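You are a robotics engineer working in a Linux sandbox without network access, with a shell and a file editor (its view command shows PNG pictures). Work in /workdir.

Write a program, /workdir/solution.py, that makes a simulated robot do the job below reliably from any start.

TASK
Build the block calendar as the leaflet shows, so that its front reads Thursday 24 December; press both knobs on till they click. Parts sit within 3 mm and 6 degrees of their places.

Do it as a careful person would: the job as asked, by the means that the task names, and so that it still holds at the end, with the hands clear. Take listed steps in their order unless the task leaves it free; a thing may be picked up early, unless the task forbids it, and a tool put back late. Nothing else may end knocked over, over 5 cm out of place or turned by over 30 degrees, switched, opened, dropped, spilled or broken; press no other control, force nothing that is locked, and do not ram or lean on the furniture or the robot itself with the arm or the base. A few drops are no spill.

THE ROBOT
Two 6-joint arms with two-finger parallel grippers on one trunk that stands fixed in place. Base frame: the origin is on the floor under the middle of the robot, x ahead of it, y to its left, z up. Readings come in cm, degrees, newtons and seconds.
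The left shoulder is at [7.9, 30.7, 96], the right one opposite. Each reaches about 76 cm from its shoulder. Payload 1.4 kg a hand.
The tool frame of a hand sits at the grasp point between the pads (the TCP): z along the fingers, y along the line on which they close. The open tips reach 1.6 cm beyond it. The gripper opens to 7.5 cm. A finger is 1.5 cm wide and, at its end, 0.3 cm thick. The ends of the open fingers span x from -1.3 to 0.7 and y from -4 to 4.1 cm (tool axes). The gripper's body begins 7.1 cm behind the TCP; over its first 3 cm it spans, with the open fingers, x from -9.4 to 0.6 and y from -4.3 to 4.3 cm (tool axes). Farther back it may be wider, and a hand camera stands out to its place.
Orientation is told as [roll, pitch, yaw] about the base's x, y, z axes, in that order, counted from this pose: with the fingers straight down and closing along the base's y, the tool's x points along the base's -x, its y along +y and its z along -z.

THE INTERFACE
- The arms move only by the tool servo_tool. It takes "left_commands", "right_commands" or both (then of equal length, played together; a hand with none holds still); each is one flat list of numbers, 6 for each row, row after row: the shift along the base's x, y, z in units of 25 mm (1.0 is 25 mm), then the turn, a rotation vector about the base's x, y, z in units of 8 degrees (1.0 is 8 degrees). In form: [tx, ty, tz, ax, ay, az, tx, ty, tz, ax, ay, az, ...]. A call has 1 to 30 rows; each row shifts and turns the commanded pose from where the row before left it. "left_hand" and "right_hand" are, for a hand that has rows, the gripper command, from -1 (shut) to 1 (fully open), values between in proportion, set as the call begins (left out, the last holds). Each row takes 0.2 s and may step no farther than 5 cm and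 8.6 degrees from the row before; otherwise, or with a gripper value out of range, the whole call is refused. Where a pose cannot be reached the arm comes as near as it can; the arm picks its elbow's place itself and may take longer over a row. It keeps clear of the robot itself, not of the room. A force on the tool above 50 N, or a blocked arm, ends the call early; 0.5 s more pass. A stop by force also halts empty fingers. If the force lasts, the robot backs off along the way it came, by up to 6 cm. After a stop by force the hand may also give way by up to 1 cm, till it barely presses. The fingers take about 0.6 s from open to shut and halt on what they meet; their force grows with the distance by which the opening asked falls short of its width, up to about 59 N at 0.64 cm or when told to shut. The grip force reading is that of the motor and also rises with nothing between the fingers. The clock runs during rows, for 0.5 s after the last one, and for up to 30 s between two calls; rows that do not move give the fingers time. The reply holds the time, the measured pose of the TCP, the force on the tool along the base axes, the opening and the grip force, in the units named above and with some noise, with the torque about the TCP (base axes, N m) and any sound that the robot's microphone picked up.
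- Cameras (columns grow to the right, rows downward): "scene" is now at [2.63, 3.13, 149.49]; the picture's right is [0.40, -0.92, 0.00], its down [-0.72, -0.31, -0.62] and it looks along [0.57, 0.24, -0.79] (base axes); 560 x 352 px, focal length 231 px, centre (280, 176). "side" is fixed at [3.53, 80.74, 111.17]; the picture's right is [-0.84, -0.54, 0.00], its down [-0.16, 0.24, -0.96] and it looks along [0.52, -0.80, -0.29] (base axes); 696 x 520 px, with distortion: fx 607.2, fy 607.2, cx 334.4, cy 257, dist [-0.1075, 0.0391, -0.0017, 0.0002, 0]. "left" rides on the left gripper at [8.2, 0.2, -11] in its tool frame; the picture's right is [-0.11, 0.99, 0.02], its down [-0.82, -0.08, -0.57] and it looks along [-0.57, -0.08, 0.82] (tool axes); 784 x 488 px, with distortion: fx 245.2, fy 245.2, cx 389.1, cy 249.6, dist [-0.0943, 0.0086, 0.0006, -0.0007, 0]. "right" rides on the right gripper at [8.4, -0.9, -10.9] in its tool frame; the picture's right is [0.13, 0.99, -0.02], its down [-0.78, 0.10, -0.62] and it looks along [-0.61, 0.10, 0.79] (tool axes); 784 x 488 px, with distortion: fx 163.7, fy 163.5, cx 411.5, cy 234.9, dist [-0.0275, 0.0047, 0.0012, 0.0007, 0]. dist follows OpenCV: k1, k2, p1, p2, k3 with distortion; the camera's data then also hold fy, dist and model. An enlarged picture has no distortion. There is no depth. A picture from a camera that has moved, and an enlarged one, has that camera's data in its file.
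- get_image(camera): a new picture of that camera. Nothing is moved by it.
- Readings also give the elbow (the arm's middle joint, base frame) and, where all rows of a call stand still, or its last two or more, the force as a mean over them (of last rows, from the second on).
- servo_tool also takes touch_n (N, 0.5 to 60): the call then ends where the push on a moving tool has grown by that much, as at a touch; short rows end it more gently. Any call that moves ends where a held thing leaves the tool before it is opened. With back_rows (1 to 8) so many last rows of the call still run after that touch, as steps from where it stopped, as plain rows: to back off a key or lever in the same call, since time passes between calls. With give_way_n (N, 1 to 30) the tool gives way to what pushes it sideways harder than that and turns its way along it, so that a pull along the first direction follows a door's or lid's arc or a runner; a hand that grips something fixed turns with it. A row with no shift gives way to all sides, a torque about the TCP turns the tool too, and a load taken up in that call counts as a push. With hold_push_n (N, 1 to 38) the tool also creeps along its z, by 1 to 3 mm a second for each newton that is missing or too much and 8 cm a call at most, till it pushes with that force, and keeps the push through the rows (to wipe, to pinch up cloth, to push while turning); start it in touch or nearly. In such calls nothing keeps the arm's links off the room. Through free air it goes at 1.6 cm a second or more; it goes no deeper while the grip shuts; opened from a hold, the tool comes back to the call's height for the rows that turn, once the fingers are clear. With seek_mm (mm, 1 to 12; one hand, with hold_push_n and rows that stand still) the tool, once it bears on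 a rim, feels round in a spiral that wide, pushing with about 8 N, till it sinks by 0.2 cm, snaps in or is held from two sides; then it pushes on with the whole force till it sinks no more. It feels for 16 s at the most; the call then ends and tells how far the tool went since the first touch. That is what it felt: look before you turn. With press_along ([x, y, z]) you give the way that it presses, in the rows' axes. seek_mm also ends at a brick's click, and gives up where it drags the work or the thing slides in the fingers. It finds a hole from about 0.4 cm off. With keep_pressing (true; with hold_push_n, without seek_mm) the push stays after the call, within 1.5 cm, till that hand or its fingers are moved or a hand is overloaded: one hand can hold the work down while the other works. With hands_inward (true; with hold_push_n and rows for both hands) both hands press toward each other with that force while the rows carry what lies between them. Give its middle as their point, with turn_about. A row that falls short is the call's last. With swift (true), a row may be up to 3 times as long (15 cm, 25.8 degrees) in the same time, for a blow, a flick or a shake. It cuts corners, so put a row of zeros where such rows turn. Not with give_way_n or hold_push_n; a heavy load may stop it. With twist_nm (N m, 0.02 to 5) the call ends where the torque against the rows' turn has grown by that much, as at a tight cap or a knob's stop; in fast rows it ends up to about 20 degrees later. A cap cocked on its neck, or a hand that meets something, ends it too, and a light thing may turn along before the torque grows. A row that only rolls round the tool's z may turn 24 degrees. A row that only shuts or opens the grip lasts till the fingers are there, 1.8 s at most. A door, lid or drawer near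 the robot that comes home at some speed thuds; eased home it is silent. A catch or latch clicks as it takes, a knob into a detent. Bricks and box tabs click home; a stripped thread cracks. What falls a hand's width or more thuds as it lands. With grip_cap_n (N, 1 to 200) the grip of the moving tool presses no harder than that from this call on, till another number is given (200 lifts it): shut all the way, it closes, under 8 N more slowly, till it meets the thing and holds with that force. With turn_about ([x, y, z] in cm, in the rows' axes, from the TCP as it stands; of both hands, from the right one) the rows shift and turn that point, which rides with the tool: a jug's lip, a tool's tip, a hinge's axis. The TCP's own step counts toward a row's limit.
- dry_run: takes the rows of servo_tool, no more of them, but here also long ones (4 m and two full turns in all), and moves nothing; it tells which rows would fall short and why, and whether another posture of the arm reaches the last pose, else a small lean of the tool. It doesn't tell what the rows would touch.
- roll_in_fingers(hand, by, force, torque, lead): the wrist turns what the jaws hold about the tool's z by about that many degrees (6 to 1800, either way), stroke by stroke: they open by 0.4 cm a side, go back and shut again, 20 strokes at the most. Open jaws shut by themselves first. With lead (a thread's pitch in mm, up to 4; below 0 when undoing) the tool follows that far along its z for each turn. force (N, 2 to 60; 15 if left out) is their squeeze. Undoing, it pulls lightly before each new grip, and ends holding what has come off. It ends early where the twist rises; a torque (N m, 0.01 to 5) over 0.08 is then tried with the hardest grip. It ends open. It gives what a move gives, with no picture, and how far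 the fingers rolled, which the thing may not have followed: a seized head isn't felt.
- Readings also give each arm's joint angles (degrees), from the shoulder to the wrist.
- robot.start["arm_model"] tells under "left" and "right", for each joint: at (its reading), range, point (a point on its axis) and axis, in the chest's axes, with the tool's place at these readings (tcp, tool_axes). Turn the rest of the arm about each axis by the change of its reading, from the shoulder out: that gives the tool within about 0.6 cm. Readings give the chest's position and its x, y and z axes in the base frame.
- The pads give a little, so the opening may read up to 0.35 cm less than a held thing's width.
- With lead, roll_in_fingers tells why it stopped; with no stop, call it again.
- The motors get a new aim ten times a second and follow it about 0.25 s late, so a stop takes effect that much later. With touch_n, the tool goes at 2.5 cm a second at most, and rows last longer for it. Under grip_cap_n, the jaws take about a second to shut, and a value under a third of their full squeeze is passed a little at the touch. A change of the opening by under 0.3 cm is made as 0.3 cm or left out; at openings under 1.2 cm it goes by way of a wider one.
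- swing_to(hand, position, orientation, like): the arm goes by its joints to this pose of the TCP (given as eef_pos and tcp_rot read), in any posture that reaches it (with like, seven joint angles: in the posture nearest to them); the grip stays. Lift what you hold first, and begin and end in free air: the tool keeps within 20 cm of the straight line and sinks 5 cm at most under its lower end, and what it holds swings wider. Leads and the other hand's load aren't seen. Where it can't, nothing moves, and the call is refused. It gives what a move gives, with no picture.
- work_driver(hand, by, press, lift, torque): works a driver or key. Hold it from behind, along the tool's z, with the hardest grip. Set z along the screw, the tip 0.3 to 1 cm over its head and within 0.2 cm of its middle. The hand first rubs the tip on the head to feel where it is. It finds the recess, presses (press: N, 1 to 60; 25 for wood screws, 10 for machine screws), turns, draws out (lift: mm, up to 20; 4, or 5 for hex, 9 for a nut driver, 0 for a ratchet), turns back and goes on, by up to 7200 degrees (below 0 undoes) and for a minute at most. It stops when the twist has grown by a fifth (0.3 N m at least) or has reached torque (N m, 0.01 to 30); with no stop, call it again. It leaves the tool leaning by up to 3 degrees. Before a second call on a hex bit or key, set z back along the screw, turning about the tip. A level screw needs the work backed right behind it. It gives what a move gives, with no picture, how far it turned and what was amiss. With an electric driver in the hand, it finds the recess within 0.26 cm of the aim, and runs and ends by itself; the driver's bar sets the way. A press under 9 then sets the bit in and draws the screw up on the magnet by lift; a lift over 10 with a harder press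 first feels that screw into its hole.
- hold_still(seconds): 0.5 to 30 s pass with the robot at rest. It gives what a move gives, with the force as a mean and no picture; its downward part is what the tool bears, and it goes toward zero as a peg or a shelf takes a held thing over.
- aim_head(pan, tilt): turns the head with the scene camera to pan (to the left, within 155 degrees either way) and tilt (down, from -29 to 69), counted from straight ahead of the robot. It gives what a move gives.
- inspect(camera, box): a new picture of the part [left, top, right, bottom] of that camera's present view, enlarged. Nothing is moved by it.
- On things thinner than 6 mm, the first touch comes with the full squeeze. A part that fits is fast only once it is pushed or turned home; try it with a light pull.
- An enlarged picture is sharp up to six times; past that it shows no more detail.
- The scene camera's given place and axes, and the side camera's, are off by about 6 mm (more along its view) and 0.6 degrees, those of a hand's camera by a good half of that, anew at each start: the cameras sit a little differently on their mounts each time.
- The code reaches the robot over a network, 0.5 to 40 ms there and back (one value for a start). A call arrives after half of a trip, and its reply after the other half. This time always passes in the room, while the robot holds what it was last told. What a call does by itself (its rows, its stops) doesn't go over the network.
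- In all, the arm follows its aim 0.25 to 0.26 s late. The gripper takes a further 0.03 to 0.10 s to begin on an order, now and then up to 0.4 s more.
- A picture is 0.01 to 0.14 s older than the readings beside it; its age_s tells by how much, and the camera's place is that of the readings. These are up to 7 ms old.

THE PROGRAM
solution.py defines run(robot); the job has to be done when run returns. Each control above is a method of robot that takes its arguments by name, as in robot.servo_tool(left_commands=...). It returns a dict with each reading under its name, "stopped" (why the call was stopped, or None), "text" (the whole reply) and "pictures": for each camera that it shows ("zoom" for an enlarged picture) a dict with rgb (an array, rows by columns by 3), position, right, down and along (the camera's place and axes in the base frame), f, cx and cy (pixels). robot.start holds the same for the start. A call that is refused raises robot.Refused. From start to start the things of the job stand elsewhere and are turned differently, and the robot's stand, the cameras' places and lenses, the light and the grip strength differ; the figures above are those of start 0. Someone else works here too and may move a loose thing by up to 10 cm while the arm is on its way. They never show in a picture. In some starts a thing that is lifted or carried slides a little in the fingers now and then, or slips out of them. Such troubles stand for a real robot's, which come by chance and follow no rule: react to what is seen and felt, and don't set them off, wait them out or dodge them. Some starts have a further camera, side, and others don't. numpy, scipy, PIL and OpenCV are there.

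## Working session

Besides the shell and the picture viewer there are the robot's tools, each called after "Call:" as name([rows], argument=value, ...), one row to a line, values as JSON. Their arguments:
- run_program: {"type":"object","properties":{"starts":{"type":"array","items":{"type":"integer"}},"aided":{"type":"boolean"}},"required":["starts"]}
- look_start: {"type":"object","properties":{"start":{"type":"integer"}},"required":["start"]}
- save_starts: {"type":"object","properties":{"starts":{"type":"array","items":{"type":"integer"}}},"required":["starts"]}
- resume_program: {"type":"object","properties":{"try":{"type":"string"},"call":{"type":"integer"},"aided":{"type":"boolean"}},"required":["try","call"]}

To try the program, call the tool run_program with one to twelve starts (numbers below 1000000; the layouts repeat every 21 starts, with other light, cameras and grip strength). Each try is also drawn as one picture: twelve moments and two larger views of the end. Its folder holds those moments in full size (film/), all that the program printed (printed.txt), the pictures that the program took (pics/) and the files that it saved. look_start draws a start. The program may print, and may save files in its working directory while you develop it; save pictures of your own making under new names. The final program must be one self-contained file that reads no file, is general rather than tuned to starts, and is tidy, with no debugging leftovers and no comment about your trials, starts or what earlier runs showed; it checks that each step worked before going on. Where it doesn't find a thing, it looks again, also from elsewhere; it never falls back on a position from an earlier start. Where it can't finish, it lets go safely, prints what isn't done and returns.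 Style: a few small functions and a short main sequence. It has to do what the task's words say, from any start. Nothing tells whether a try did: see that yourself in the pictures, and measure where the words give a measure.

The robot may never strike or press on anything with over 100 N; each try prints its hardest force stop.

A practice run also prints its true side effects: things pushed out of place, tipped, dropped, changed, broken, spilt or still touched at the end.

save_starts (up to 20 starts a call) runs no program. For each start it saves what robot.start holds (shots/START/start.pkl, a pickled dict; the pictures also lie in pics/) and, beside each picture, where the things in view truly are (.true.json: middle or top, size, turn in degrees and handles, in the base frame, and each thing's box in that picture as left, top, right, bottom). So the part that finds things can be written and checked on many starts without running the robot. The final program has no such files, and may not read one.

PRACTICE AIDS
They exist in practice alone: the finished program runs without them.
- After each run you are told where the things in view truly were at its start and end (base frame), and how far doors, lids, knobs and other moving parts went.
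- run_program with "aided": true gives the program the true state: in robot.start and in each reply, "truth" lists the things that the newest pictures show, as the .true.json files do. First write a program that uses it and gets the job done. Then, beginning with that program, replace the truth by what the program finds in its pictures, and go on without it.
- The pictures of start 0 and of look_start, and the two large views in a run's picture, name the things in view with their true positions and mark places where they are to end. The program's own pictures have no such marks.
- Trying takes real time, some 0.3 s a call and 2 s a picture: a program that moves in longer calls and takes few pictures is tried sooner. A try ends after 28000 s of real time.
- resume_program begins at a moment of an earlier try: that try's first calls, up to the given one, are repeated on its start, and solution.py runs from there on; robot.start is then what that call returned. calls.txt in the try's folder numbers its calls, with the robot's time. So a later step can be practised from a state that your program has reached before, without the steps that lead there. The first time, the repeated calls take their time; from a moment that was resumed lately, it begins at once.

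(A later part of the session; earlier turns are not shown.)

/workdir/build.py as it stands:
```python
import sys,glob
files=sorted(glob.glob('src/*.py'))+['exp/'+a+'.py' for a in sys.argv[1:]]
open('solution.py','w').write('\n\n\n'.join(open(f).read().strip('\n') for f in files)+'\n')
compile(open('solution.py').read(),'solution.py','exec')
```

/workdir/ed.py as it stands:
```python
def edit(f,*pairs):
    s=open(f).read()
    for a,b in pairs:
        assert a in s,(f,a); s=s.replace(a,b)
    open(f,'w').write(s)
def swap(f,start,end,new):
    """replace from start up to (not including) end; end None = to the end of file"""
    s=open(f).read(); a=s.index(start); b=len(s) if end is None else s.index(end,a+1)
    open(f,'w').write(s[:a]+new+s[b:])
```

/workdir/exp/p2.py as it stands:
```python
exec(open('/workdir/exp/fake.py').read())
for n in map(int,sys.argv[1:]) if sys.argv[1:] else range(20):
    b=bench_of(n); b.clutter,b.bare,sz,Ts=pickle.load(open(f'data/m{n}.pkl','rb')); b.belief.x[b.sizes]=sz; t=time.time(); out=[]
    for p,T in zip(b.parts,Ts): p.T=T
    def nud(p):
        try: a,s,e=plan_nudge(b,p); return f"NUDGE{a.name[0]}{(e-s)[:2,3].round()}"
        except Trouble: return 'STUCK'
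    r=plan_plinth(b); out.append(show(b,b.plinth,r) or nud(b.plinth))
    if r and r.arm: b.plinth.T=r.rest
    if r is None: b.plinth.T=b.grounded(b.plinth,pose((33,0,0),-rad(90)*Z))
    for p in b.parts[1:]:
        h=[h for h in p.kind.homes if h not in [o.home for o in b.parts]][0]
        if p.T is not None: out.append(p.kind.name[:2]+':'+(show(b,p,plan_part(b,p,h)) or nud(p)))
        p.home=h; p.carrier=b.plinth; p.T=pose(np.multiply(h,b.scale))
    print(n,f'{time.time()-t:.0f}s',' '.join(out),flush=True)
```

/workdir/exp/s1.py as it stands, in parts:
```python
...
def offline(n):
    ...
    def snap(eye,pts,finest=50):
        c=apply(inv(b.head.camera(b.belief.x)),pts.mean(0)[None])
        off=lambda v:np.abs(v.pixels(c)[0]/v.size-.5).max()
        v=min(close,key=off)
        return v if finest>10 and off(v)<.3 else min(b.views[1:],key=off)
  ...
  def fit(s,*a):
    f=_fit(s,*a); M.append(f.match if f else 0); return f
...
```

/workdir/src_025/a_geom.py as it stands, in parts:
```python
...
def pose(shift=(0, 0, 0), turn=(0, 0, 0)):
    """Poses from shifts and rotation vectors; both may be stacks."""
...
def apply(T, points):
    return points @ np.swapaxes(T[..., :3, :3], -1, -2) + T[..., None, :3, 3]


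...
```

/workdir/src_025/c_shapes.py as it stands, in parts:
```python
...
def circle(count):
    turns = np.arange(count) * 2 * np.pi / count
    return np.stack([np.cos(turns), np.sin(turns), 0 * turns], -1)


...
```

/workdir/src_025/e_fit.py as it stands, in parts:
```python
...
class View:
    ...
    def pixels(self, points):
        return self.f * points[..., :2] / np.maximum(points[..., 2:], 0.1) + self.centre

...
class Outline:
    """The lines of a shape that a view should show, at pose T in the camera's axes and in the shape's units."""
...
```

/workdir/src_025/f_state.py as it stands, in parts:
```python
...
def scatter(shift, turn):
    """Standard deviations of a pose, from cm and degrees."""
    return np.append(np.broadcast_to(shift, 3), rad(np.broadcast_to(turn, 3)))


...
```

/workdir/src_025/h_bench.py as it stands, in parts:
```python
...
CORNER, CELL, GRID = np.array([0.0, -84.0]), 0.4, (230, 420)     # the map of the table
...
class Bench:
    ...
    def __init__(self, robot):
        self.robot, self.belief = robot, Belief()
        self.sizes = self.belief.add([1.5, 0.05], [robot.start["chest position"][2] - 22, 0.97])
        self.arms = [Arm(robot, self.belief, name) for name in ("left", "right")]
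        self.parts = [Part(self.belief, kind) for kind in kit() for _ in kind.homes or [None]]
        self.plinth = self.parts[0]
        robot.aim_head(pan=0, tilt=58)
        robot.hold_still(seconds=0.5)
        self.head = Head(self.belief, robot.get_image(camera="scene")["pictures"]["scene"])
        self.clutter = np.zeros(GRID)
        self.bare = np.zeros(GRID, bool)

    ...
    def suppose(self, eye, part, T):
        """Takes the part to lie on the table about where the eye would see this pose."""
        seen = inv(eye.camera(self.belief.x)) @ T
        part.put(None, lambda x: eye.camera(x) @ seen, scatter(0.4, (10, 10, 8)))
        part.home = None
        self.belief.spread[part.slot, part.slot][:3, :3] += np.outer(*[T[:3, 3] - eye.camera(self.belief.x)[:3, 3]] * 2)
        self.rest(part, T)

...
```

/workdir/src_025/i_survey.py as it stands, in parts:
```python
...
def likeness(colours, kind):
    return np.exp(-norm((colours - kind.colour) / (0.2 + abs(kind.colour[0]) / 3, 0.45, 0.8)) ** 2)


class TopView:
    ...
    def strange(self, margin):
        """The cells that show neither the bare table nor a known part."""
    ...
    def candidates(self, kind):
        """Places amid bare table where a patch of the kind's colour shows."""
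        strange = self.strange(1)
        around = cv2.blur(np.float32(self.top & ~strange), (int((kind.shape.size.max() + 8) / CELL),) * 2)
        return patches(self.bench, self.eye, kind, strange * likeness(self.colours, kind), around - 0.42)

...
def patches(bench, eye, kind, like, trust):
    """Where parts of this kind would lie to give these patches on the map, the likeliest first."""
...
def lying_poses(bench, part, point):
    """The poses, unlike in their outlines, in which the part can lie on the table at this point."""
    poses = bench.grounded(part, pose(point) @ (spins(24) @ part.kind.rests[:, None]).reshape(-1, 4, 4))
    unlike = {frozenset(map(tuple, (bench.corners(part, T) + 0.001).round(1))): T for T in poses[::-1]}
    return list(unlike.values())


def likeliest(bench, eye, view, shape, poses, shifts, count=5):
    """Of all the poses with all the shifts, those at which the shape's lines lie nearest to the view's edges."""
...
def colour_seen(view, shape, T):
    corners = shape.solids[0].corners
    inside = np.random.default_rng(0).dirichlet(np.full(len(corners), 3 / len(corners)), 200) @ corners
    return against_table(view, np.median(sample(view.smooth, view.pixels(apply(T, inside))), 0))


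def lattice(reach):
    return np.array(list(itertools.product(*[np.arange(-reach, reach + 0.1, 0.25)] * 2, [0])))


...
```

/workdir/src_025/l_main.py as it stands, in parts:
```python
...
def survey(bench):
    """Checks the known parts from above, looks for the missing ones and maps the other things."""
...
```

View /workdir/tmp/a.png

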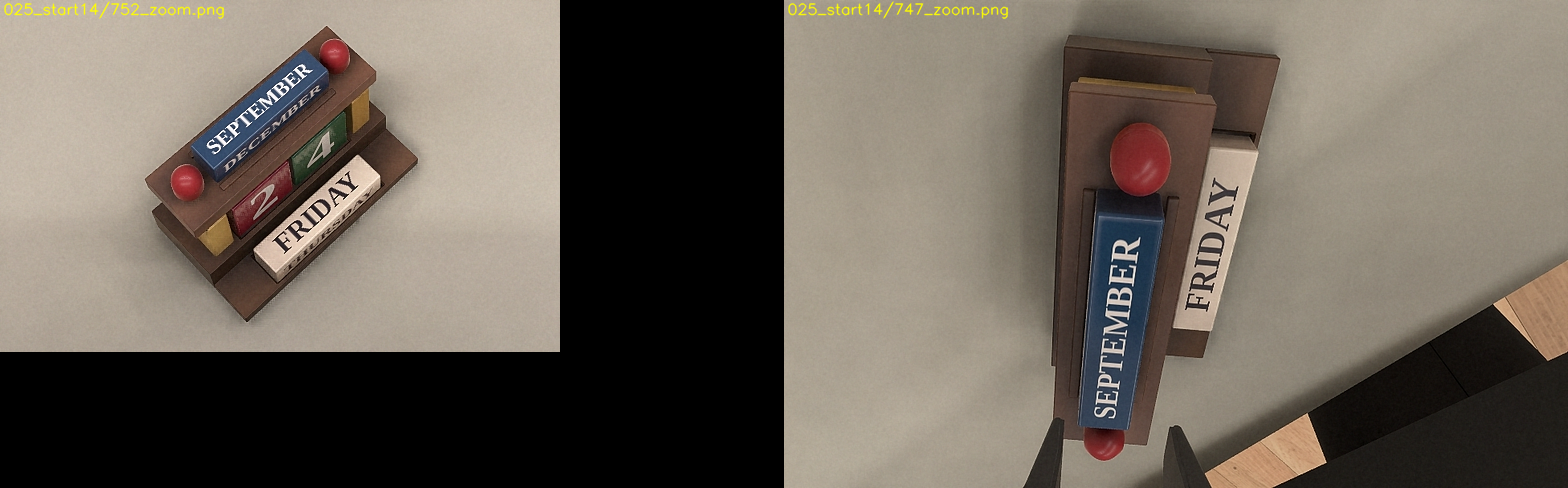

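```bash
cd /workdir && rm -f tmp/*.png && cat > exp/s4.py <<'EOF'
import sys; a=sys.argv[1:]; __name__='x'
exec(open('/workdir/exp/s1.py').read())
n,k=int(a[0]),int(a[1])
b=offline(n); part=b.parts[k]
_rec=recognise
def recognise(b,eye,p,points,reach=3.):
    if p.kind is part.kind: print('true',[T[:3,3] for T,o in zip(b.true,b.parts) if o.kind is p.kind],'cands',points[:,:2].tolist().__len__(), points[:,:2].round(1).tolist())
    return _rec(b,eye,p,points,reach)
_conv=convincing
def convincing(bench,eye,view,p,fit):
    r=_conv(bench,eye,view,p,fit)
    if p.kind is part.kind: print('  ',p.pose[:2,3],int(np.degrees(np.arctan2(p.pose[1,0],p.pose[0,0]))),p.pose[2,:3].round(),round(fit.match,2),round(fit.share,2),r, round(float(likeness(colour_seen(view,p.shape,fit.T),p.kind)),2))
    return r
top=survey(b)
EOF
python3 exp/s4.py 2 0 | head -20; python3 exp/s4.py 16 1 | head -24
```

```text
true [array([38.4 ,  1.7 , 76.06])] cands 5 [[61.2, 9.2], [39.9, 2.2], [34.8, 34.8], [37.6, 55.2], [47.0, 26.9]]
   [59.17 10.24] -135 [-0.  0.  1.] 0.47 1.0 False 0.82
   [61.67  8.49] 45 [ 0. -0.  1.] 0.47 1.0 False 0.81
   [61.17  8.74] 30 [ 0. -0.  1.] 0.44 1.0 False 0.8
   [59.67 10.99] -150 [-0.  0.  1.] 0.45 1.0 False 0.83
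   [60.17  9.24] 59 [ 0. -0.  1.] 0.47 1.0 False 0.81
   [38.69  0.66] -90 [0. 0. 1.] 0.7 1.0 False 0.94
   [41.19  1.91] 105 [-0. -0.  1.] 0.55 1.0 False 0.93
   [39.94  0.16] -75 [0. 0. 1.] 0.73 1.0 False 0.94
   [41.94  0.41] 89 [ 0. -0.  1.] 0.63 1.0 False 0.95
   [40.19 -0.09] -105 [-0.  0.  1.] 0.49 1.0 False 0.93
   [33.33 37.54] 89 [ 0. -0.  1.] 0.37 1.0 False 0.14
   [31.83 37.79] 105 [-0. -0.  1.] 0.34 1.0 False 0.13
   [33.33 37.79] 119 [-0. -0.  1.] 0.35 1.0 False 0.15
   [33.58 37.29] -30 [0. 0. 1.] 0.35 0.99 False 0.12
   [37.58 32.04] 150 [-0. -0.  1.] 0.3 0.98 False 0.14
   [40.34 55.23] -120 [-0.  0.  1.] 0.28 0.98 False 0.07
   [40.59 56.73] 59 [ 0. -0.  1.] 0.29 0.99 False 0.13
   [40.59 56.48] -150 [-0.  0.  1.] 0.26 0.89 False 0.07
   [37.09 57.73] 105 [-0. -0.  1.] 0.26 1.0 False 0.12
true [array([61.7 , 21.3 , 77.96]), array([ 69.1 , -13.3 ,  77.96])] cands 6 [[62.0, 21.8], [47.3, -38.4], [61.7, -19.5], [60.9, -25.6], [49.9, -5.9], [47.6, -12.3]]
   [61.03 21.77] 59 [-0.  0.  1.] 0.93 1.0 True 0.98
   [61.03 21.77] 75 [-0.  0.  1.] 0.93 1.0 True 0.98
   [60.53 20.77] 89 [-0.  0.  1.] 0.93 1.0 True 0.98
   [61.03 21.77] 45 [-0. -0.  1.] 0.93 1.0 True 0.98
   [61.28 21.77] 29 [-0.  0.  1.] 0.56 1.0 False 0.98
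true [array([61.7 , 21.3 , 77.96]), array([ 69.1 , -13.3 ,  77.96])] cands 6 [[65.4, 22.1], [61.6, -19.1], [60.9, -25.5], [47.3, -38.4], [49.9, -5.5], [47.6, -12.3]]
   [62.43 22.64] -179 [1. 0. 0.] 0.46 0.59 False 0.98
   [62.68 21.89] -164 [1. 0. 0.] 0.57 0.47 False 0.98
   [62.68 22.39] -150 [1. 0. 0.] 0.44 0.52 False 0.98
   [63.18 23.14] 14 [ 1. -0.  0.] 0.38 0.46 False 0.98
   [62.43 22.39] 164 [ 1. -0.  0.] 0.41 0.63 False 0.98
   [ 59.15 -19.61] 89 [ 1. -0.  0.] 0.65 0.63 False 0.46
   [ 59.65 -19.61] 75 [ 1. -0.  0.] 0.66 0.69 False 0.46
   [ 58.65 -19.36] -104 [1. 0. 0.] 0.61 0.4 False 0.41
   [ 58.65 -17.36] 0 [ 0. -0.  1.] 0.46 0.9 False 0.48
   [ 59.15 -17.86] 0 [ 1. -0.  0.] 0.63 0.56 False 0.5
   [ 59.39 -26.05] -104 [1. 0. 0.] 0.95 0.23 False 0.47
   [ 60.14 -22.55] 75 [ 1. -0.  0.] 0.95 0.19 False 0.42
   [ 58.89 -25.8 ] -89 [1. 0. 0.] 0.57 0.52 False 0.52
   [ 59.64 -25.05] 89 [ 1. -0.  0.] 0.94 0.18 False 0.41
   [ 59.39 -28.3 ] -179 [1. 0. 0.] 0.5 0.86 False 0.5
   [ 46.27 -39.17] 15 [ 0. -0.  1.] 0.62 1.0 False 0.16
   [ 48.02 -40.67] 104 [ 1. -0.  0.] 0.54 1.0 False 0.33
```

```bash
cd /workdir && rm -f tmp/*.png && cat >> exp/s4.py <<'EOF'
EOF
cat > exp/s5.py <<'EOF'
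import sys; a=sys.argv[1:]; __name__='x'
exec(open('/workdir/exp/s1.py').read())
b=offline(2); part=b.plinth; print(b.tt, np.degrees(np.arctan2(b.true[0][1,0],b.true[0][0,0])))
pt=np.array([39.9,2.2,75.3]); view=b.snap(b.head,pt[None]); ims=[]
for T in likeliest(b,b.head,view,part.shape,lying_poses(b,part,pt),lattice(3))[:3]:
    b.suppose(b.head,part,T); f=b.fit(b.head,view,part); im=cv2.resize(view.rgb[...,::-1],None,fx=1,fy=1).copy()
    o=Outline(view,part.shape,f.T,lambda p:np.zeros(len(p),bool))
    for u in view.pixels(apply(f.T,o.points)): cv2.circle(im,tuple(int(round(a*8)) for a in u),5,(0,255,0),-1,cv2.LINE_AA,3)
    ims.append(im[:,100:460]); print(f.match)
cv2.imwrite('tmp/a.png',np.hstack(ims))
EOF
python3 exp/s5.py
```

```text
(np.float64(74.7), np.float64(1.0541310541310542)) -81.0
0.5853872047525949
0.9633941069280384
0.7040238675188997
```

View /workdir/tmp/a.png

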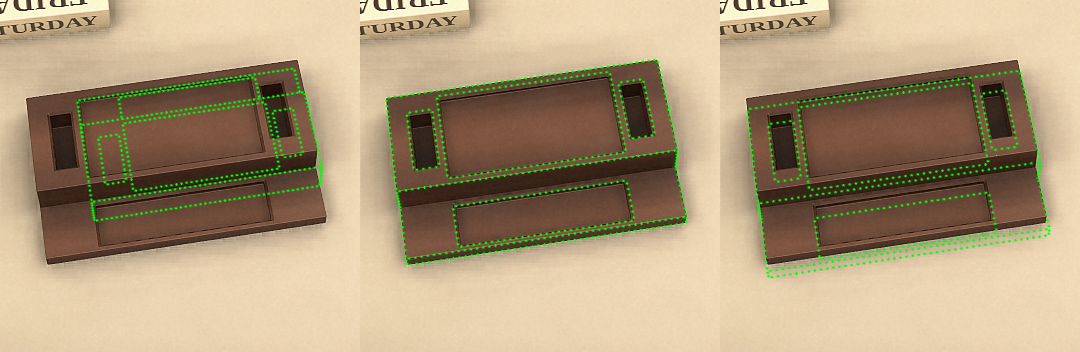

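```bash
cd /workdir && rm -f tmp/*.png && python3 - <<'EOF'
from ed import *
edit('src/h_bench.py',("scatter(0.4, (10, 10, 8)))","scatter(0.3 + part.shape.size.max() / 30, (10, 10, 8)))"),("- 22, 0.97])","- 22, 0.98])"))
edit('src/i_survey.py',("""        strange = self.strange(1)
        around = cv2.blur(np.float32(self.top & ~strange), (int((kind.shape.size.max() + 8) / CELL),) * 2)
        return patches(self.bench, self.eye, kind, strange * likeness(self.colours, kind), around - 0.42)""",
"""        strange, size = self.strange(2), kind.shape.size.max()
        around = cv2.blur(np.float32(self.top & ~strange), (int((size + 8) / CELL),) * 2)
        return patches(self.bench, self.eye, kind, strange * likeness(self.colours, kind), around - 0.9 / size)"""))
EOF
(python3 exp/s1.py 0 1 2 3 4 5 6 7 8 9 > tmp/a.txt; cp tmp/a.png tmp/m0.png) & (sleep 3; python3 exp/s1.py 10 11 12 13 14 15 16 17 18 19 > tmp/b.txt; cp tmp/a.png tmp/m1.png); wait; head -10 tmp/a.txt; head -10 tmp/b.txt
```

```text
0 10s pl87 ra90 re97 gr90 po91 po94 we89 mo94 kn94 kn92 | [-0.23  0.  ] []
1 19s pl95 ra96 re93 gr96 po98 po98 we85 mo94 kn91 kn96 | [ 1.39 -0.03] []
2 8s pl96 ra97 re92 gr94 po93 po89 we90 mo97 kn95 kn96 | [ 0.28 -0.02] []
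3 12s pl85 ra95 re96 gr93 po93 po93 we88 mo94 kn91 kn92 | [-0.19 -0.01] [('knob', array([ -1., -25.]), array([ -0.,  -0., 142.]))]
4 15s pl86 ra97 re93 gr92 po93 po91 we94 mo94 kn96 kn94 | [-0.26  0.  ] []
5 6s pl92 ra98 re96 gr93 po88 po94 we90 mo97 kn95 kn93 | [-0.2  -0.01] []
6 8s pl94 ra94 re97 gr94 po93 po95 we92 mo97 kn96 kn92 | [-0.13 -0.01] []
7 10s pl91 ra92 re93 gr93 po95 po87 we93 mo91 kn92 kn94 | [-0.31 -0.  ] []
8 12s pl88 ra95 re99 gr97 po95 po92 we86 mo86 kn97 kn96 | [ 0.37 -0.02] []
9 7s pl92 ra97 re93 gr95 po95 po91 we86 mo89 kn90 kn95 | [ 0.85 -0.03] []
10 12s pl90 ra96 re92 gr87 po92 po91 we93 mo96 kn97 kn92 | [-0.45  0.02] []
11 12s pl91 ra96 re92 gr94 po90 po87 we90 mo90 kn93 kn96 | [-0.07  0.  ] []
12 9s pl89 ra93 re95 gr93 po91 po92 we97 mo97 kn89 kn89 | [-0.4  -0.01] []
13 13s pl90 ra97 re92 gr89 po88 po88 we89 mo90 kn93 kn93 | [ 1.66 -0.02] []
14 9s pl94 ra96 re95 gr90 po91 po86 we94 mo99 kn96 kn92 | [-0.47  0.01] []
15 12s pl89 ra95 re95 gr91 po95 po86 we92 mo93 kn92 kn91 | [ 0.85 -0.02] []
16 9s pl94 ra93 re94 gr88 po93 po89 we91 mo92 kn90 kn96 | [ 0.84 -0.01] []
17 9s pl93 ra98 re92 gr95 po92 po91 we91 mo95 kn92 kn97 | [ 1. -0.] [('post', array([-0.7, -0.1]), array([ -0.,   0., -22.]))]
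18 9s pl94 ra95 re90 gr93 po89 po89 we88 mo97 kn95 kn98 | [ 0.14 -0.01] []
19 8s pl89 ra96 re96 gr94 po92 po92 we96 mo97 kn97 kn96 | [ 0.08 -0.  ] []
```

```bash
cd /workdir && (python3 exp/p2.py 0 1 2 3 4 5 6 7 8 9 > tmp/a.txt 2>&1) & (cd /workdir; python3 exp/p2.py 10 11 12 13 14 15 16 17 18 19 > tmp/b.txt 2>&1); wait; cat /workdir/tmp/a.txt /workdir/tmp/b.txt | cut -c1-230
```

```text
0 12s l22>36,-6/22 po:l0>H po:l0>H re:l7>44,-25/63 gr:l0>H we:r29>44,-27/30 ra:r37>50,-24/37 kn:l0>31,12/0 kn:l30>27,-1/44 mo:l0>33,10/62
1 16s l15>31,19/15 po:l0>H po:l0>H re:l30>47,11/44 gr:r22>36,3/22 we:NUDGEr[-1. -9.] ra:l45>44,4/45 kn:r37>33,-15/7 kn:r45>27,-7/30 mo:l29>27,-6/30
2 15s l7>31,5/7 po:l0>H po:l0>H re:l7>35,-18/55 gr:l30>37,19/30 we:l14>32,-12/15 ra:l45>47,12/45 kn:l45>43,20/30 kn:l44>40,13/0 mo:l7>42,-19/62
3 16s l0>37,-7/0 po:l0>H po:l30>33,6/29 re:NUDGEl[ 3. -5.] gr:l22>32,5/22 we:r15>33,7/15 ra:NUDGEr[4. 4.] kn:r45>44,-25/30 kn:l45>32,5/30 mo:l7>44,-29/62
4 11s l0>31,-7/0 po:l22>H po:l0>H re:l29>41,-16/44 gr:l7>H we:r30>44,-31/30 ra:r7>H kn:l45>27,7/30 kn:l44>27,7/30 mo:l14>43,24/63
5 12s r7>31,1/7 po:l37>39,12/37 po:l7>H re:r0>42,19/63 gr:l22>H we:l0>H ra:r44>41,15/45 kn:r37>39,-12/7 kn:l7>39,11/7 mo:NUDGEr[-9. -3.]
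6 11s l0>32,7/0 po:r37>35,21/37 po:l29>44,30/30 re:r7>37,29/55 gr:l7>H we:r7>H ra:r0>H kn:r45>29,-7/30 kn:r15>32,-13/0 mo:NUDGEl[ 0. -6.]
7 12s NUDGEl[-3. -9.] po:l0>H po:l7>H re:l22>37,23/65 gr:l7>H we:l0>44,32/0 ra:r15>H kn:r22>34,15/22 kn:l22>33,-15/22 mo:l0>47,-11/62
8 11s r7>34,4/7 po:l30>43,22/30 po:l44>31,-5/45 re:r44>43,30/71 gr:l7>H we:r0>H ra:r0>H kn:l0>43,21/0 kn:r30>45,-7/44 mo:l37>33,-14/37
9 10s l7>32,-5/7 po:l22>H po:l30>32,-19/30 re:r45>37,33/71 gr:r7>H we:r0>H ra:r7>H kn:r7>35,-19/7 kn:r45>43,-21/37 mo:l7>29,9/62
10 11s r0>33,7/0 po:r15>H po:l7>H re:r14>46,10/48 gr:r0>H we:l0>H ra:r0>H kn:r29>26,-1/44 kn:r30>26,-1/44 mo:r7>31,-11/62
11 14s l29>32,-5/30 po:l7>H po:l0>H re:l7>46,-21/55 gr:r37>43,-38/37 we:r0>H ra:r7>H kn:r44>43,-21/30 kn:l44>29,8/30 mo:l7>33,13/62
12 15s r7>34,-5/7 po:l37>31,-21/37 po:l0>H re:l22>44,26/65 gr:r0>37,-21/0 we:r0>H ra:r22>H kn:r7>32,8/7 kn:NUDGEr[-1.  6.] mo:l0>33,10/62
13 10s l22>27,0/22 po:l7>H po:l0>H re:r7>39,-10/55 gr:l7>H we:r0>H ra:r7>H kn:r29>44,-5/45 kn:l30>45,7/44 mo:l7>35,18/62
14 11s l0>31,5/0 po:l0>H po:l37>29,-19/37 re:l0>48,-22/63 gr:l7>H we:l0>H ra:r29>43,-36/30 kn:r44>35,-17/30 kn:r30>42,-19/44 mo:r7>44,-26/62
15 14s l15>26,-0/15 po:l7>H po:l7>H re:l37>45,7/52 gr:l22>33,14/22 we:r14>41,3/15 ra:l45>42,9/45 kn:l7>38,-2/7 kn:r14>38,9/15 mo:l7>34,17/62
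16 17s r7>33,-3/7 po:l30>35,-19/30 po:NUDGEr[-4.  4.] re:l15>44,35/63 gr:r7>35,-19/7 we:r7>30,7/7 ra:r22>37,-28/22 kn:r22>30,7/14 kn:STUCK mo:l7>44,28/62
17 14s r7>32,6/7 po:l7>H po:l7>H re:l37>44,31/52 gr:l45>44,31/45 we:r0>H ra:r44>37,24/45 kn:l22>41,15/7 kn:l37>41,15/7 mo:l7>35,-19/62
18 12s r22>33,-8/22 po:l0>H po:l0>H re:l22>28,15/65 gr:r7>H we:r0>H ra:NUDGEr[-9. -1.] kn:r14>43,-23/0 kn:l7>37,7/7 mo:l7>31,10/62
19 11s r37>32,3/37 po:l0>H po:l15>H re:r7>37,26/63 gr:l7>H we:l7>H ra:NUDGEr[-2.  5.] kn:r44>43,8/30 kn:r45>31,-9/30 mo:r30>40,-13/30
```

View /workdir/tmp/m1.png

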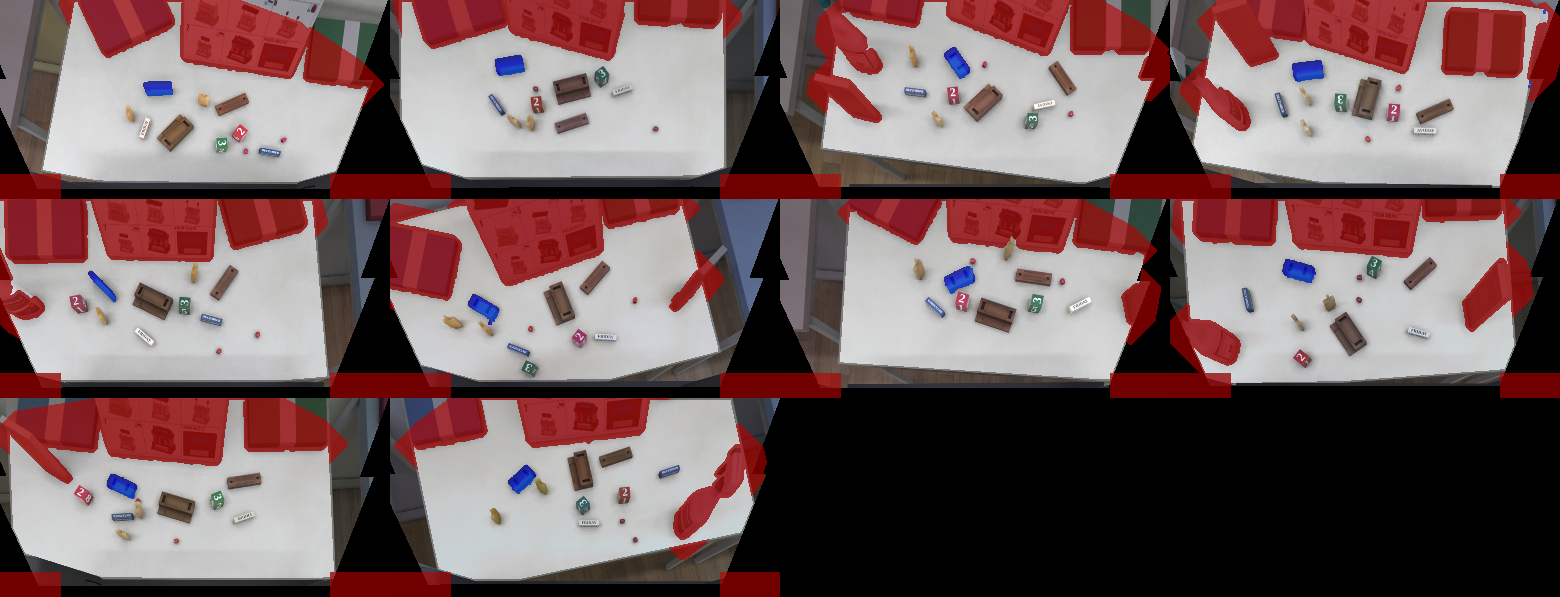

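```bash
cd /workdir && python3 build.py dev
```

```text
(no output)
```

Call:
run_program(starts=[1,3,5,6,12,16,18,19])

```text
start 1: the program ran to its end; ended at 401 s after 591 calls; force stops 0; side effects: none; picture: runs/026_start1/film.png
truly, at the start (base frame, cm): 
truly, at the end (base frame, cm): calendar plinth middle [41.0, -19.3, 75.2], turned -74.0 degrees; red number cube middle [41.8, -16.9, 78.5], turned -74.0 degrees; green number cube middle [52.4, -5.6, 76.1], turned 86.0 degrees; weekday bar middle [62.4, -16.0, 74.9], turned 85.0 degrees; month bar middle [50.6, 30.4, 74.9], turned 139.0 degrees; side post middle [44.0, -24.5, 79.3], turned 106.0 degrees; side post middle [40.8, -13.4, 79.3], turned -74.0 degrees; top rail middle [65.1, -5.2, 74.6], turned -50.0 degrees; red knob middle [51.3, -23.7, 74.7], turned -76.0 degrees; red knob middle [35.3, -7.2, 74.7], turned -145.0 degrees
: the left arm does not reach
green cube: the right arm does not reach
green cube: the right arm does not reach
green cube: the right arm does not reach
green cube: the right arm does not reach
green cube: the right arm does not reach
green cube: the right arm does not reach
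green cube: the right arm does not reach
green cube: the right arm does not reach
green cube: the right arm does not reach
green cube: the right arm does not reach
green cube: the right arm does not reach
green cube: the right arm does not reach
Not done: green cube, weekday bar, rail, knob, knob, month bar.
real time 502

start 3: the program ran to its end; ended at 711 s after 803 calls; force stops 0; side effects: none; picture: runs/026_start3/film.png
truly, at the start (base frame, cm): calendar plinth middle [49.6, 18.3, 75.2], turned 126.0 degrees; red number cube middle [67.5, 19.6, 75.9], turned -53.0 degrees; green number cube middle [43.6, 3.9, 75.9], turned 103.0 degrees; weekday bar middle [46.0, -12.8, 74.9], turned 63.0 degrees; month bar middle [39.2, 32.8, 74.9], turned -63.0 degrees; side post middle [51.0, 32.2, 77.7], turned 74.0 degrees; side post middle [46.5, 45.2, 77.7], turned 16.0 degrees; top rail middle [70.7, -12.7, 74.6], turned 131.0 degrees; red knob middle [61.3, 17.1, 74.7], turned 98.0 degrees; paperback middle [32.7, 47.3, 82.8], turned -127.0 degrees; post holder middle [55.1, 44.0, 74.9], turned -51.0 degrees
truly, at the end (base frame, cm): calendar plinth middle [36.7, -6.1, 75.2], turned -135.0 degrees; red number cube middle [39.1, -5.5, 78.1], turned -135.0 degrees; green number cube middle [36.2, -8.5, 78.1], turned -135.0 degrees; weekday bar middle [34.8, -4.3, 75.3], turned -135.0 degrees; month bar middle [39.2, 32.8, 74.9], turned -63.0 degrees; side post middle [41.2, -3.4, 78.8], turned -135.0 degrees; side post middle [34.0, -10.6, 78.8], turned 45.0 degrees; top rail middle [80.3, -15.6, 74.6], turned 144.0 degrees; red knob middle [61.3, 17.1, 74.7], turned 98.0 degrees; paperback middle [32.7, 47.3, 82.8], turned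 -127.0 degrees
rail: neither hand gets at the rail
rail: neither hand gets at the rail
rail: neither hand gets at the rail
rail: neither hand gets at the rail
rail: neither hand gets at the rail
rail: neither hand gets at the rail
rail: neither hand gets at the rail
rail: neither hand gets at the rail
Not done: rail, knob, knob, month bar.
real time 758

start 5: the program ran to its end; ended at 872 s after 867 calls; force stops 0; side effects: none; picture: runs/026_start5/film.png
truly, at the start (base frame, cm): calendar plinth middle [50.4, -20.6, 75.5], turned -58.0 degrees; red number cube middle [45.4, -3.2, 76.3], turned -40.0 degrees; green number cube middle [59.6, 15.6, 76.3], turned -61.0 degrees; weekday bar middle [28.8, 15.0, 75.2], turned 83.0 degrees; month bar middle [61.7, -14.5, 75.2], turned -73.0 degrees; side post middle [54.5, 28.4, 78.1], turned 38.0 degrees; side post middle [33.6, 36.0, 78.1], turned 10.0 degrees; top rail middle [70.2, -5.9, 74.9], turned 172.0 degrees; red knob middle [51.9, 23.1, 75.1], turned 21.0 degrees; red knob middle [56.9, 2.5, 75.1], turned -66.0 degrees; post holder middle [40.2, 35.2, 76.8], turned -91.0 degrees
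truly, at the end (base frame, cm): calendar plinth middle [32.1, 0.7, 75.5], turned -30.0 degrees; red number cube middle [30.9, 3.0, 78.5], turned -30.0 degrees; green number cube middle [34.6, 0.8, 78.5], turned -30.0 degrees; weekday bar middle [30.8, -1.6, 75.6], turned -30.0 degrees; month bar middle [32.8, 1.9, 83.1], turned -30.0 degrees; side post middle [37.3, -0.8, 79.3], turned -30.0 degrees; side post middle [28.2, 4.5, 79.3], turned -30.0 degrees; top rail middle [32.8, 1.8, 81.7], turned 150.0 degrees; red knob middle [28.2, 4.5, 83.2], turned 119.0 degrees; red knob middle [37.3, -0.8, 83.2], turned -121.0 degrees
red cube: the red cube does not lie as it did
  !! 619 servo_tool None ['heard: snap']
  !! 739 servo_tool None ['heard: snap']
The calendar reads Thursday 24 December.
real time 916

start 6: the program ran to its end; ended at 829 s after 890 calls; force stops 0; side effects: none; picture: runs/026_start6/film.png
truly, at the start (base frame, cm): calendar plinth middle [40.8, 22.6, 74.7], turned -70.0 degrees; red number cube middle [48.4, -22.5, 75.4], turned -114.0 degrees; green number cube middle [45.4, 6.6, 75.4], turned 39.0 degrees; weekday bar middle [49.0, -32.1, 74.4], turned -109.0 degrees; month bar middle [67.1, 13.0, 74.4], turned -85.0 degrees; side post middle [63.7, 23.2, 77.2], turned 161.0 degrees; side post middle [61.3, -12.1, 77.2], turned -41.0 degrees; top rail middle [37.0, -16.3, 74.2], turned 45.0 degrees; red knob middle [51.9, -12.2, 74.3], turned -116.0 degrees; red knob middle [38.3, -2.4, 74.3], turned 87.0 degrees; post holder middle [59.9, 6.6, 74.4], turned -84.0 degrees
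truly, at the end (base frame, cm): calendar plinth middle [32.7, 7.7, 74.7], turned -44.0 degrees; red number cube middle [32.1, 10.0, 77.6], turned -45.0 degrees; green number cube middle [34.9, 7.3, 77.6], turned -44.0 degrees; weekday bar middle [30.9, 5.9, 74.8], turned -44.0 degrees; month bar middle [68.6, 5.5, 74.4], turned -77.0 degrees; side post middle [37.2, 5.1, 78.3], turned 136.0 degrees; side post middle [29.9, 12.1, 78.3], turned -44.0 degrees; top rail middle [33.6, 8.6, 80.6], turned -44.0 degrees; red knob middle [37.2, 5.1, 82.0], turned -62.0 degrees; red knob middle [29.9, 12.1, 82.0], turned -44.0 degrees
solution.py:1769: RuntimeWarning: invalid value encountered in arccos
  *(('home',) if r.release is None else ('to', r.release[:2, 3], 'up', r.release[2, :3], 'yaw', np.degrees(np.arctan2(r.rest[1, 0], r.rest[0, 0])).round(), 'tilt', np.degrees(np.arccos(-(r.release @ r.grip)[2, 2])).round())))
does not lie as it did
  !! 579 servo_tool None ['heard: snap']
  !! 682 servo_tool None ['heard: snap']
month bar: neither hand gets at the month bar
month bar: neither hand gets at the month bar
month bar: neither hand gets at the month bar
month bar: neither hand gets at the month bar
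month bar: neither hand gets at the month bar
month bar: neither hand gets at the month bar
month bar: neither hand gets at the month bar
month bar: neither hand gets at the month bar
month bar: neither hand gets at the month bar
month bar: neither hand gets at the month bar
Not done: month bar.
real time 869

start 12: the program did not end by itself; ended at 242 s after 255 calls; force stops 0; side effects: the hand isn't clear of cal tens; picture: runs/026_start12/film.png
truly, at the start (base frame, cm): calendar plinth middle [51.1, -2.6, 75.6], turned 133.0 degrees; red number cube middle [52.8, 8.9, 76.4], turned -84.0 degrees; green number cube middle [42.8, -21.5, 76.4], turned -1.0 degrees; weekday bar middle [49.5, -26.8, 75.3], turned 102.0 degrees; month bar middle [55.0, 24.1, 75.3], turned -97.0 degrees; side post middle [67.1, 24.2, 78.2], turned -92.0 degrees; side post middle [42.9, 15.0, 78.2], turned 129.0 degrees; top rail middle [60.7, -34.4, 75.1], turned 34.0 degrees; red knob middle [46.6, -37.7, 75.2], turned 5.0 degrees; red knob middle [66.3, -3.4, 75.2], turned -29.0 degrees; paperback middle [46.7, 44.6, 83.3], turned 166.0 degrees; spray bottle middle [67.2, 43.8, 87.8], turned 76.0 degrees
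truly, at the end (base frame, cm): calendar plinth middle [35.1, -5.3, 75.6], turned -135.0 degrees; red number cube middle [44.0, 24.0, 76.4], turned -45.0 degrees; green number cube middle [42.8, -21.5, 76.4], turned -1.0 degrees; weekday bar middle [49.5, -26.8, 75.3], turned 102.0 degrees; month bar middle [55.0, 24.1, 75.3], turned -97.0 degrees; side post middle [39.8, -2.4, 79.4], turned -135.0 degrees; side post middle [32.3, -10.0, 79.4], turned -136.0 degrees; top rail middle [60.7, -34.4, 75.1], turned 34.0 degrees; red knob middle [46.6, -37.7, 75.2], turned 5.0 degrees; red knob middle [66.3, -3.4, 75.2], turned -29.0 degrees; paperback middle [46.7, 44.6, 83.3], turned 166.0 degrees; post holder middle [66.7, 7.6, 75.3], turned -145.0 degrees; spray bottle middle [67.2, 43.8, 87.8], turned 76.0 degrees

start 16: the program ran to its end; ended at 301 s after 477 calls; force stops 0; side effects: none; picture: runs/026_start16/film.png
truly, at the start (base frame, cm): calendar plinth middle [45.1, -8.0, 75.2], turned -109.0 degrees; red number cube middle [50.0, 4.8, 76.0], turned -107.0 degrees; green number cube middle [49.0, -23.6, 76.0], turned -11.0 degrees; weekday bar middle [48.9, -41.2, 74.9], turned -64.0 degrees; month bar middle [48.6, 15.7, 74.9], turned 47.0 degrees; side post middle [61.7, 21.3, 77.9], turned 62.0 degrees; side post middle [69.1, -13.3, 77.9], turned -128.0 degrees; top rail middle [60.5, -23.4, 74.6], turned -99.0 degrees; red knob middle [67.0, 0.6, 74.7], turned -131.0 degrees; red knob middle [58.7, -34.7, 74.7], turned 25.0 degrees; post holder middle [59.7, 6.0, 74.9], turned -65.0 degrees
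truly, at the end (base frame, cm): calendar plinth middle [34.1, -3.6, 75.2], turned -135.0 degrees; red number cube middle [50.0, 4.8, 76.0], turned -107.0 degrees; green number cube middle [49.0, -23.6, 76.0], turned -11.0 degrees; weekday bar middle [48.9, -41.2, 74.9], turned -64.0 degrees; month bar middle [48.6, 15.7, 74.9], turned 47.0 degrees; side post middle [39.0, -0.7, 79.2], turned 45.0 degrees; side post middle [74.2, -1.5, 74.6], turned -103.0 degrees; top rail middle [60.5, -23.4, 74.6], turned -99.0 degrees; red knob middle [67.0, 0.6, 74.7], turned -131.0 degrees; red knob middle [58.7, -34.7, 74.7], turned 25.0 degrees
post: neither hand gets at the post
post: neither hand gets at the post
post: neither hand gets at the post
post: neither hand gets at the post
post: neither hand gets at the post
post: neither hand gets at the post
post: neither hand gets at the post
post: neither hand gets at the post
post: neither hand gets at the post
Not done: post, red cube, green cube, weekday bar, rail, knob, knob, month bar.
real time 397

start 18: the program ran to its end; ended at 734 s after 761 calls; force stops 0; side effects: none; picture: runs/026_start18/film.png
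truly, at the start (base frame, cm): calendar plinth middle [47.1, 7.9, 75.0], turned -106.0 degrees; red number cube middle [51.3, 44.0, 75.8], turned -122.0 degrees; green number cube middle [49.5, -8.2, 75.8], turned -157.0 degrees; weekday bar middle [43.2, -18.9, 74.7], turned 109.0 degrees; month bar middle [43.5, 29.2, 74.7], turned 94.0 degrees; side post middle [35.5, 28.1, 77.6], turned -19.0 degrees; side post middle [44.8, 21.9, 77.6], turned -97.0 degrees; top rail middle [58.3, -19.1, 74.4], turned 99.0 degrees; red knob middle [49.8, 23.3, 74.6], turned 148.0 degrees; red knob middle [34.2, 7.8, 74.6], turned -73.0 degrees; post holder middle [55.9, 29.6, 74.7], turned -114.0 degrees
truly, at the end (base frame, cm): calendar plinth middle [33.1, -7.8, 75.0], turned -134.0 degrees; red number cube middle [35.4, -7.2, 78.0], turned -135.0 degrees; green number cube middle [32.7, -10.2, 78.0], turned -135.0 degrees; weekday bar middle [31.2, -5.9, 75.1], turned -134.0 degrees; month bar middle [34.1, -8.8, 82.5], turned -134.0 degrees; side post middle [30.4, -12.5, 78.7], turned 46.0 degrees; side post middle [37.7, -5.0, 78.7], turned -134.0 degrees; top rail middle [34.1, -8.8, 81.1], turned 46.0 degrees; red knob middle [30.4, -12.5, 82.6], turned 62.0 degrees; red knob middle [37.7, -5.0, 82.6], turned -157.0 degrees
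solution.py:1769: RuntimeWarning: invalid value encountered in arccos
  *(('home',) if r.release is None else ('to', r.release[:2, 3], 'up', r.release[2, :3], 'yaw', np.degrees(np.arctan2(r.rest[1, 0], r.rest[0, 0])).round(), 'tilt', np.degrees(np.arccos(-(r.release @ r.grip)[2, 2])).round())))
  !! 565 servo_tool None ['heard: snap']
  !! 676 servo_tool None ['heard: snap']
The calendar reads Thursday 24 December.
real time 808

start 19: the program ran to its end; ended at 877 s after 849 calls; force stops 0; side effects: none; picture: runs/026_start19/film.png
truly, at the start (base frame, cm): calendar plinth middle [62.1, 2.9, 74.6], turned -167.0 degrees; red number cube middle [51.9, -14.2, 75.4], turned -84.0 degrees; green number cube middle [47.9, 1.7, 75.4], turned 39.0 degrees; weekday bar middle [41.4, -0.6, 74.4], turned -90.0 degrees; month bar middle [61.9, -32.3, 74.4], turned -72.0 degrees; side post middle [54.4, 17.6, 77.1], turned -28.0 degrees; side post middle [43.1, 35.1, 77.1], turned 84.0 degrees; top rail middle [68.0, -11.3, 74.1], turned -72.0 degrees; red knob middle [35.1, -19.1, 74.2], turned -155.0 degrees; red knob middle [42.6, -13.9, 74.2], turned -91.0 degrees; spray bottle middle [42.2, -38.4, 86.9], turned 178.0 degrees; post holder middle [59.1, 25.9, 74.4], turned -47.0 degrees
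truly, at the end (base frame, cm): calendar plinth middle [32.6, 1.5, 74.6], turned -74.0 degrees; red number cube middle [33.2, 3.7, 77.5], turned -74.0 degrees; green number cube middle [34.3, -0.1, 77.5], turned -74.0 degrees; weekday bar middle [30.1, 0.8, 74.7], turned -74.0 degrees; month bar middle [33.7, 1.8, 81.9], turned -74.0 degrees; side post middle [35.2, -3.0, 78.2], turned -74.0 degrees; side post middle [32.4, 6.7, 78.2], turned -74.0 degrees; top rail middle [33.8, 1.8, 80.5], turned -74.0 degrees; red knob middle [32.4, 6.7, 82.0], turned -58.0 degrees; red knob middle [35.2, -3.0, 82.0], turned -45.0 degrees
  !! 648 servo_tool None ['heard: snap']
  !! 727 servo_tool None ['heard: snap']
Not done: red cube.
real time 894
```

```bash
cd /workdir; grep -v '^      v' runs/026_start1/log.txt | grep -v '^    [or]' | cut -c1-220 | head -50; echo ------; tail -5 runs/026_start12/log.txt | cut -c1-200; cat runs/026_start12/printed.txt | tail -5; ls runs/026_start12 | grep -v jpg; dmesg 2>/dev/null | tail -3
```

```text
> survey [] call 7 t=8
> plan_plinth [] 0.8s at [48.49  7.38 76.36] up [0. 0. 1.] left q [26. 60. 59. 46. 89. -3.] tilt 15.0 to [31.4 19.8] up [0. 0. 1.] yaw -45.0 tilt 15.0
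> pick ['plinth'] call 46 t=40
  !! 60 servo_tool stopped in row 8 (left hand): the held thing left the tool; the commanded pose is now the measured one ['stopped in row 8 (left hand): the held thing left the tool; the commanded pose is now the measur
plinth: stopped in row 8 (left hand): the held thing left the tool; the commanded pose is now the measured one
> free_hands [] call 60 t=58
> survey [] call 63 t=60
> plan_plinth [] 0.7s at [48.57  8.07 75.64] up [0. 0. 1.] left q [ 25.  38. 110.  -6.  88.  -3.] tilt 38.0 to [ 40.2 -19.4] up [0. 0. 1.] yaw -75.0 tilt 38.0
> pick ['plinth'] call 91 t=79
> put_down ['left'] call 104 t=95
   lower 0.39 in 6 calls [ 0.16 -0.32]
   in hand [ 0.66 -1.5   1.52] low 0.38
> survey [] call 118 t=111
> plan_part ['post'] 0.6s at [44.74 18.02 78.19] up [ 0. -0.  1.] left q [ 15.  32. 108.  24.  75. -39.] tilt 22.0 home
> pick ['post'] call 138 t=126
> seat ['left'] call 151 t=142
post: the left arm does not reach
> free_hands [] call 151 t=142
> put_down ['left'] call 153 t=145
   lower -0.09 in 6 calls [ 0.07 -0.15]
   in hand [ 0.33 -0.    1.43] low 0.03
> survey [] call 168 t=162
> plan_part ['post'] 0.4s at [28.25 -8.28 78.13] up [-0.  0.  1.] right q [ 52.  25. 119.  36.  90. -68.] tilt 0.0 home
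> pick ['post'] call 188 t=176
> seat ['right'] call 201 t=191
   lower 0.18 in 8 calls [-0.06 -0.13]
   in hand [ 0.07 -0.01  1.89] low 1.47
   in place? True post [ 0.01 -0.08  0.11] [ 0.1  0.5 -0. ]
> survey [] call 228 t=218
> plan_part ['post'] 0.5s at [29.95  2.13 78.12] up [ 0. -0.  1.] right q [52. 47. 81. 52. 90. 16.] tilt 0.0 home
> pick ['post'] call 247 t=229
> seat ['right'] call 262 t=245
   lower 0.13 in 7 calls [ 0.11 -0.11]
   in hand [ 0.25 -0.01  1.99] low 1.4
   in place? True post [ 0.03 -0.02  0.1 ] [ 0.1  0.3 -0.4]
> survey [] call 280 t=268
> plan_part ['red cube'] 6.1s at [36.23  6.21 76.04] up [-0. -1. -0.] left q [17. 55. 88. 52. 55. 64.] tilt 38.0 to [43.  -3.8] up [0. 0. 1.] yaw -150.0 tilt 53.0
> pick ['red cube'] call 298 t=303
> put_down ['left'] call 312 t=320
   lower -0.07 in 6 calls [ 0.52 -0.2 ]
   in hand [ 0.2  -0.01  2.03] low 0.01
> plan_part ['red cube'] 0.5s at [43.41 -3.8  76.02] up [-0. -0.  1.] right q [35. 54. 72. 47. 91.  4.] tilt 8.0 home
> pick ['red cube'] call 326 t=339
> seat ['right'] call 341 t=362
   lower 0.02 in 4 calls [ 0.07 -0.12]
   in hand [ 0.19 -0.01  1.96] low 2.47
   in place? True red cube [ 0.12  0.01 -0.02] [-0.5 -1.2  0.5]
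> survey [] call 358 t=385
> plan_part ['green cube'] 0.5s at [52.57 -5.5  75.97] up [ 0. -0.  1.] right q [ 27.  67.  45.  60.  77. -58.] tilt 15.0 home
> pick ['green cube'] call 375 t=398
------
> put_down ['left'] call 242 t=245
      v244 l red cube    True m0.93 sh0.77 chi0 [ 0.    0.02 -0.1 ] [ 0.6 -0.4 -0.1]
   lower 0.22 in 5 calls [0.29 0.05]
   in hand [0.09 0.   1.93] low 0.36
      v255 l red cube    True m0.85 sh0.97 chi8 [-0.29  1.17 -0.77] [-13.1  -5.5   4.8]
calls.txt
film
film.png
log.txt
moves.txt
pics
printed.txt
solution.py
```

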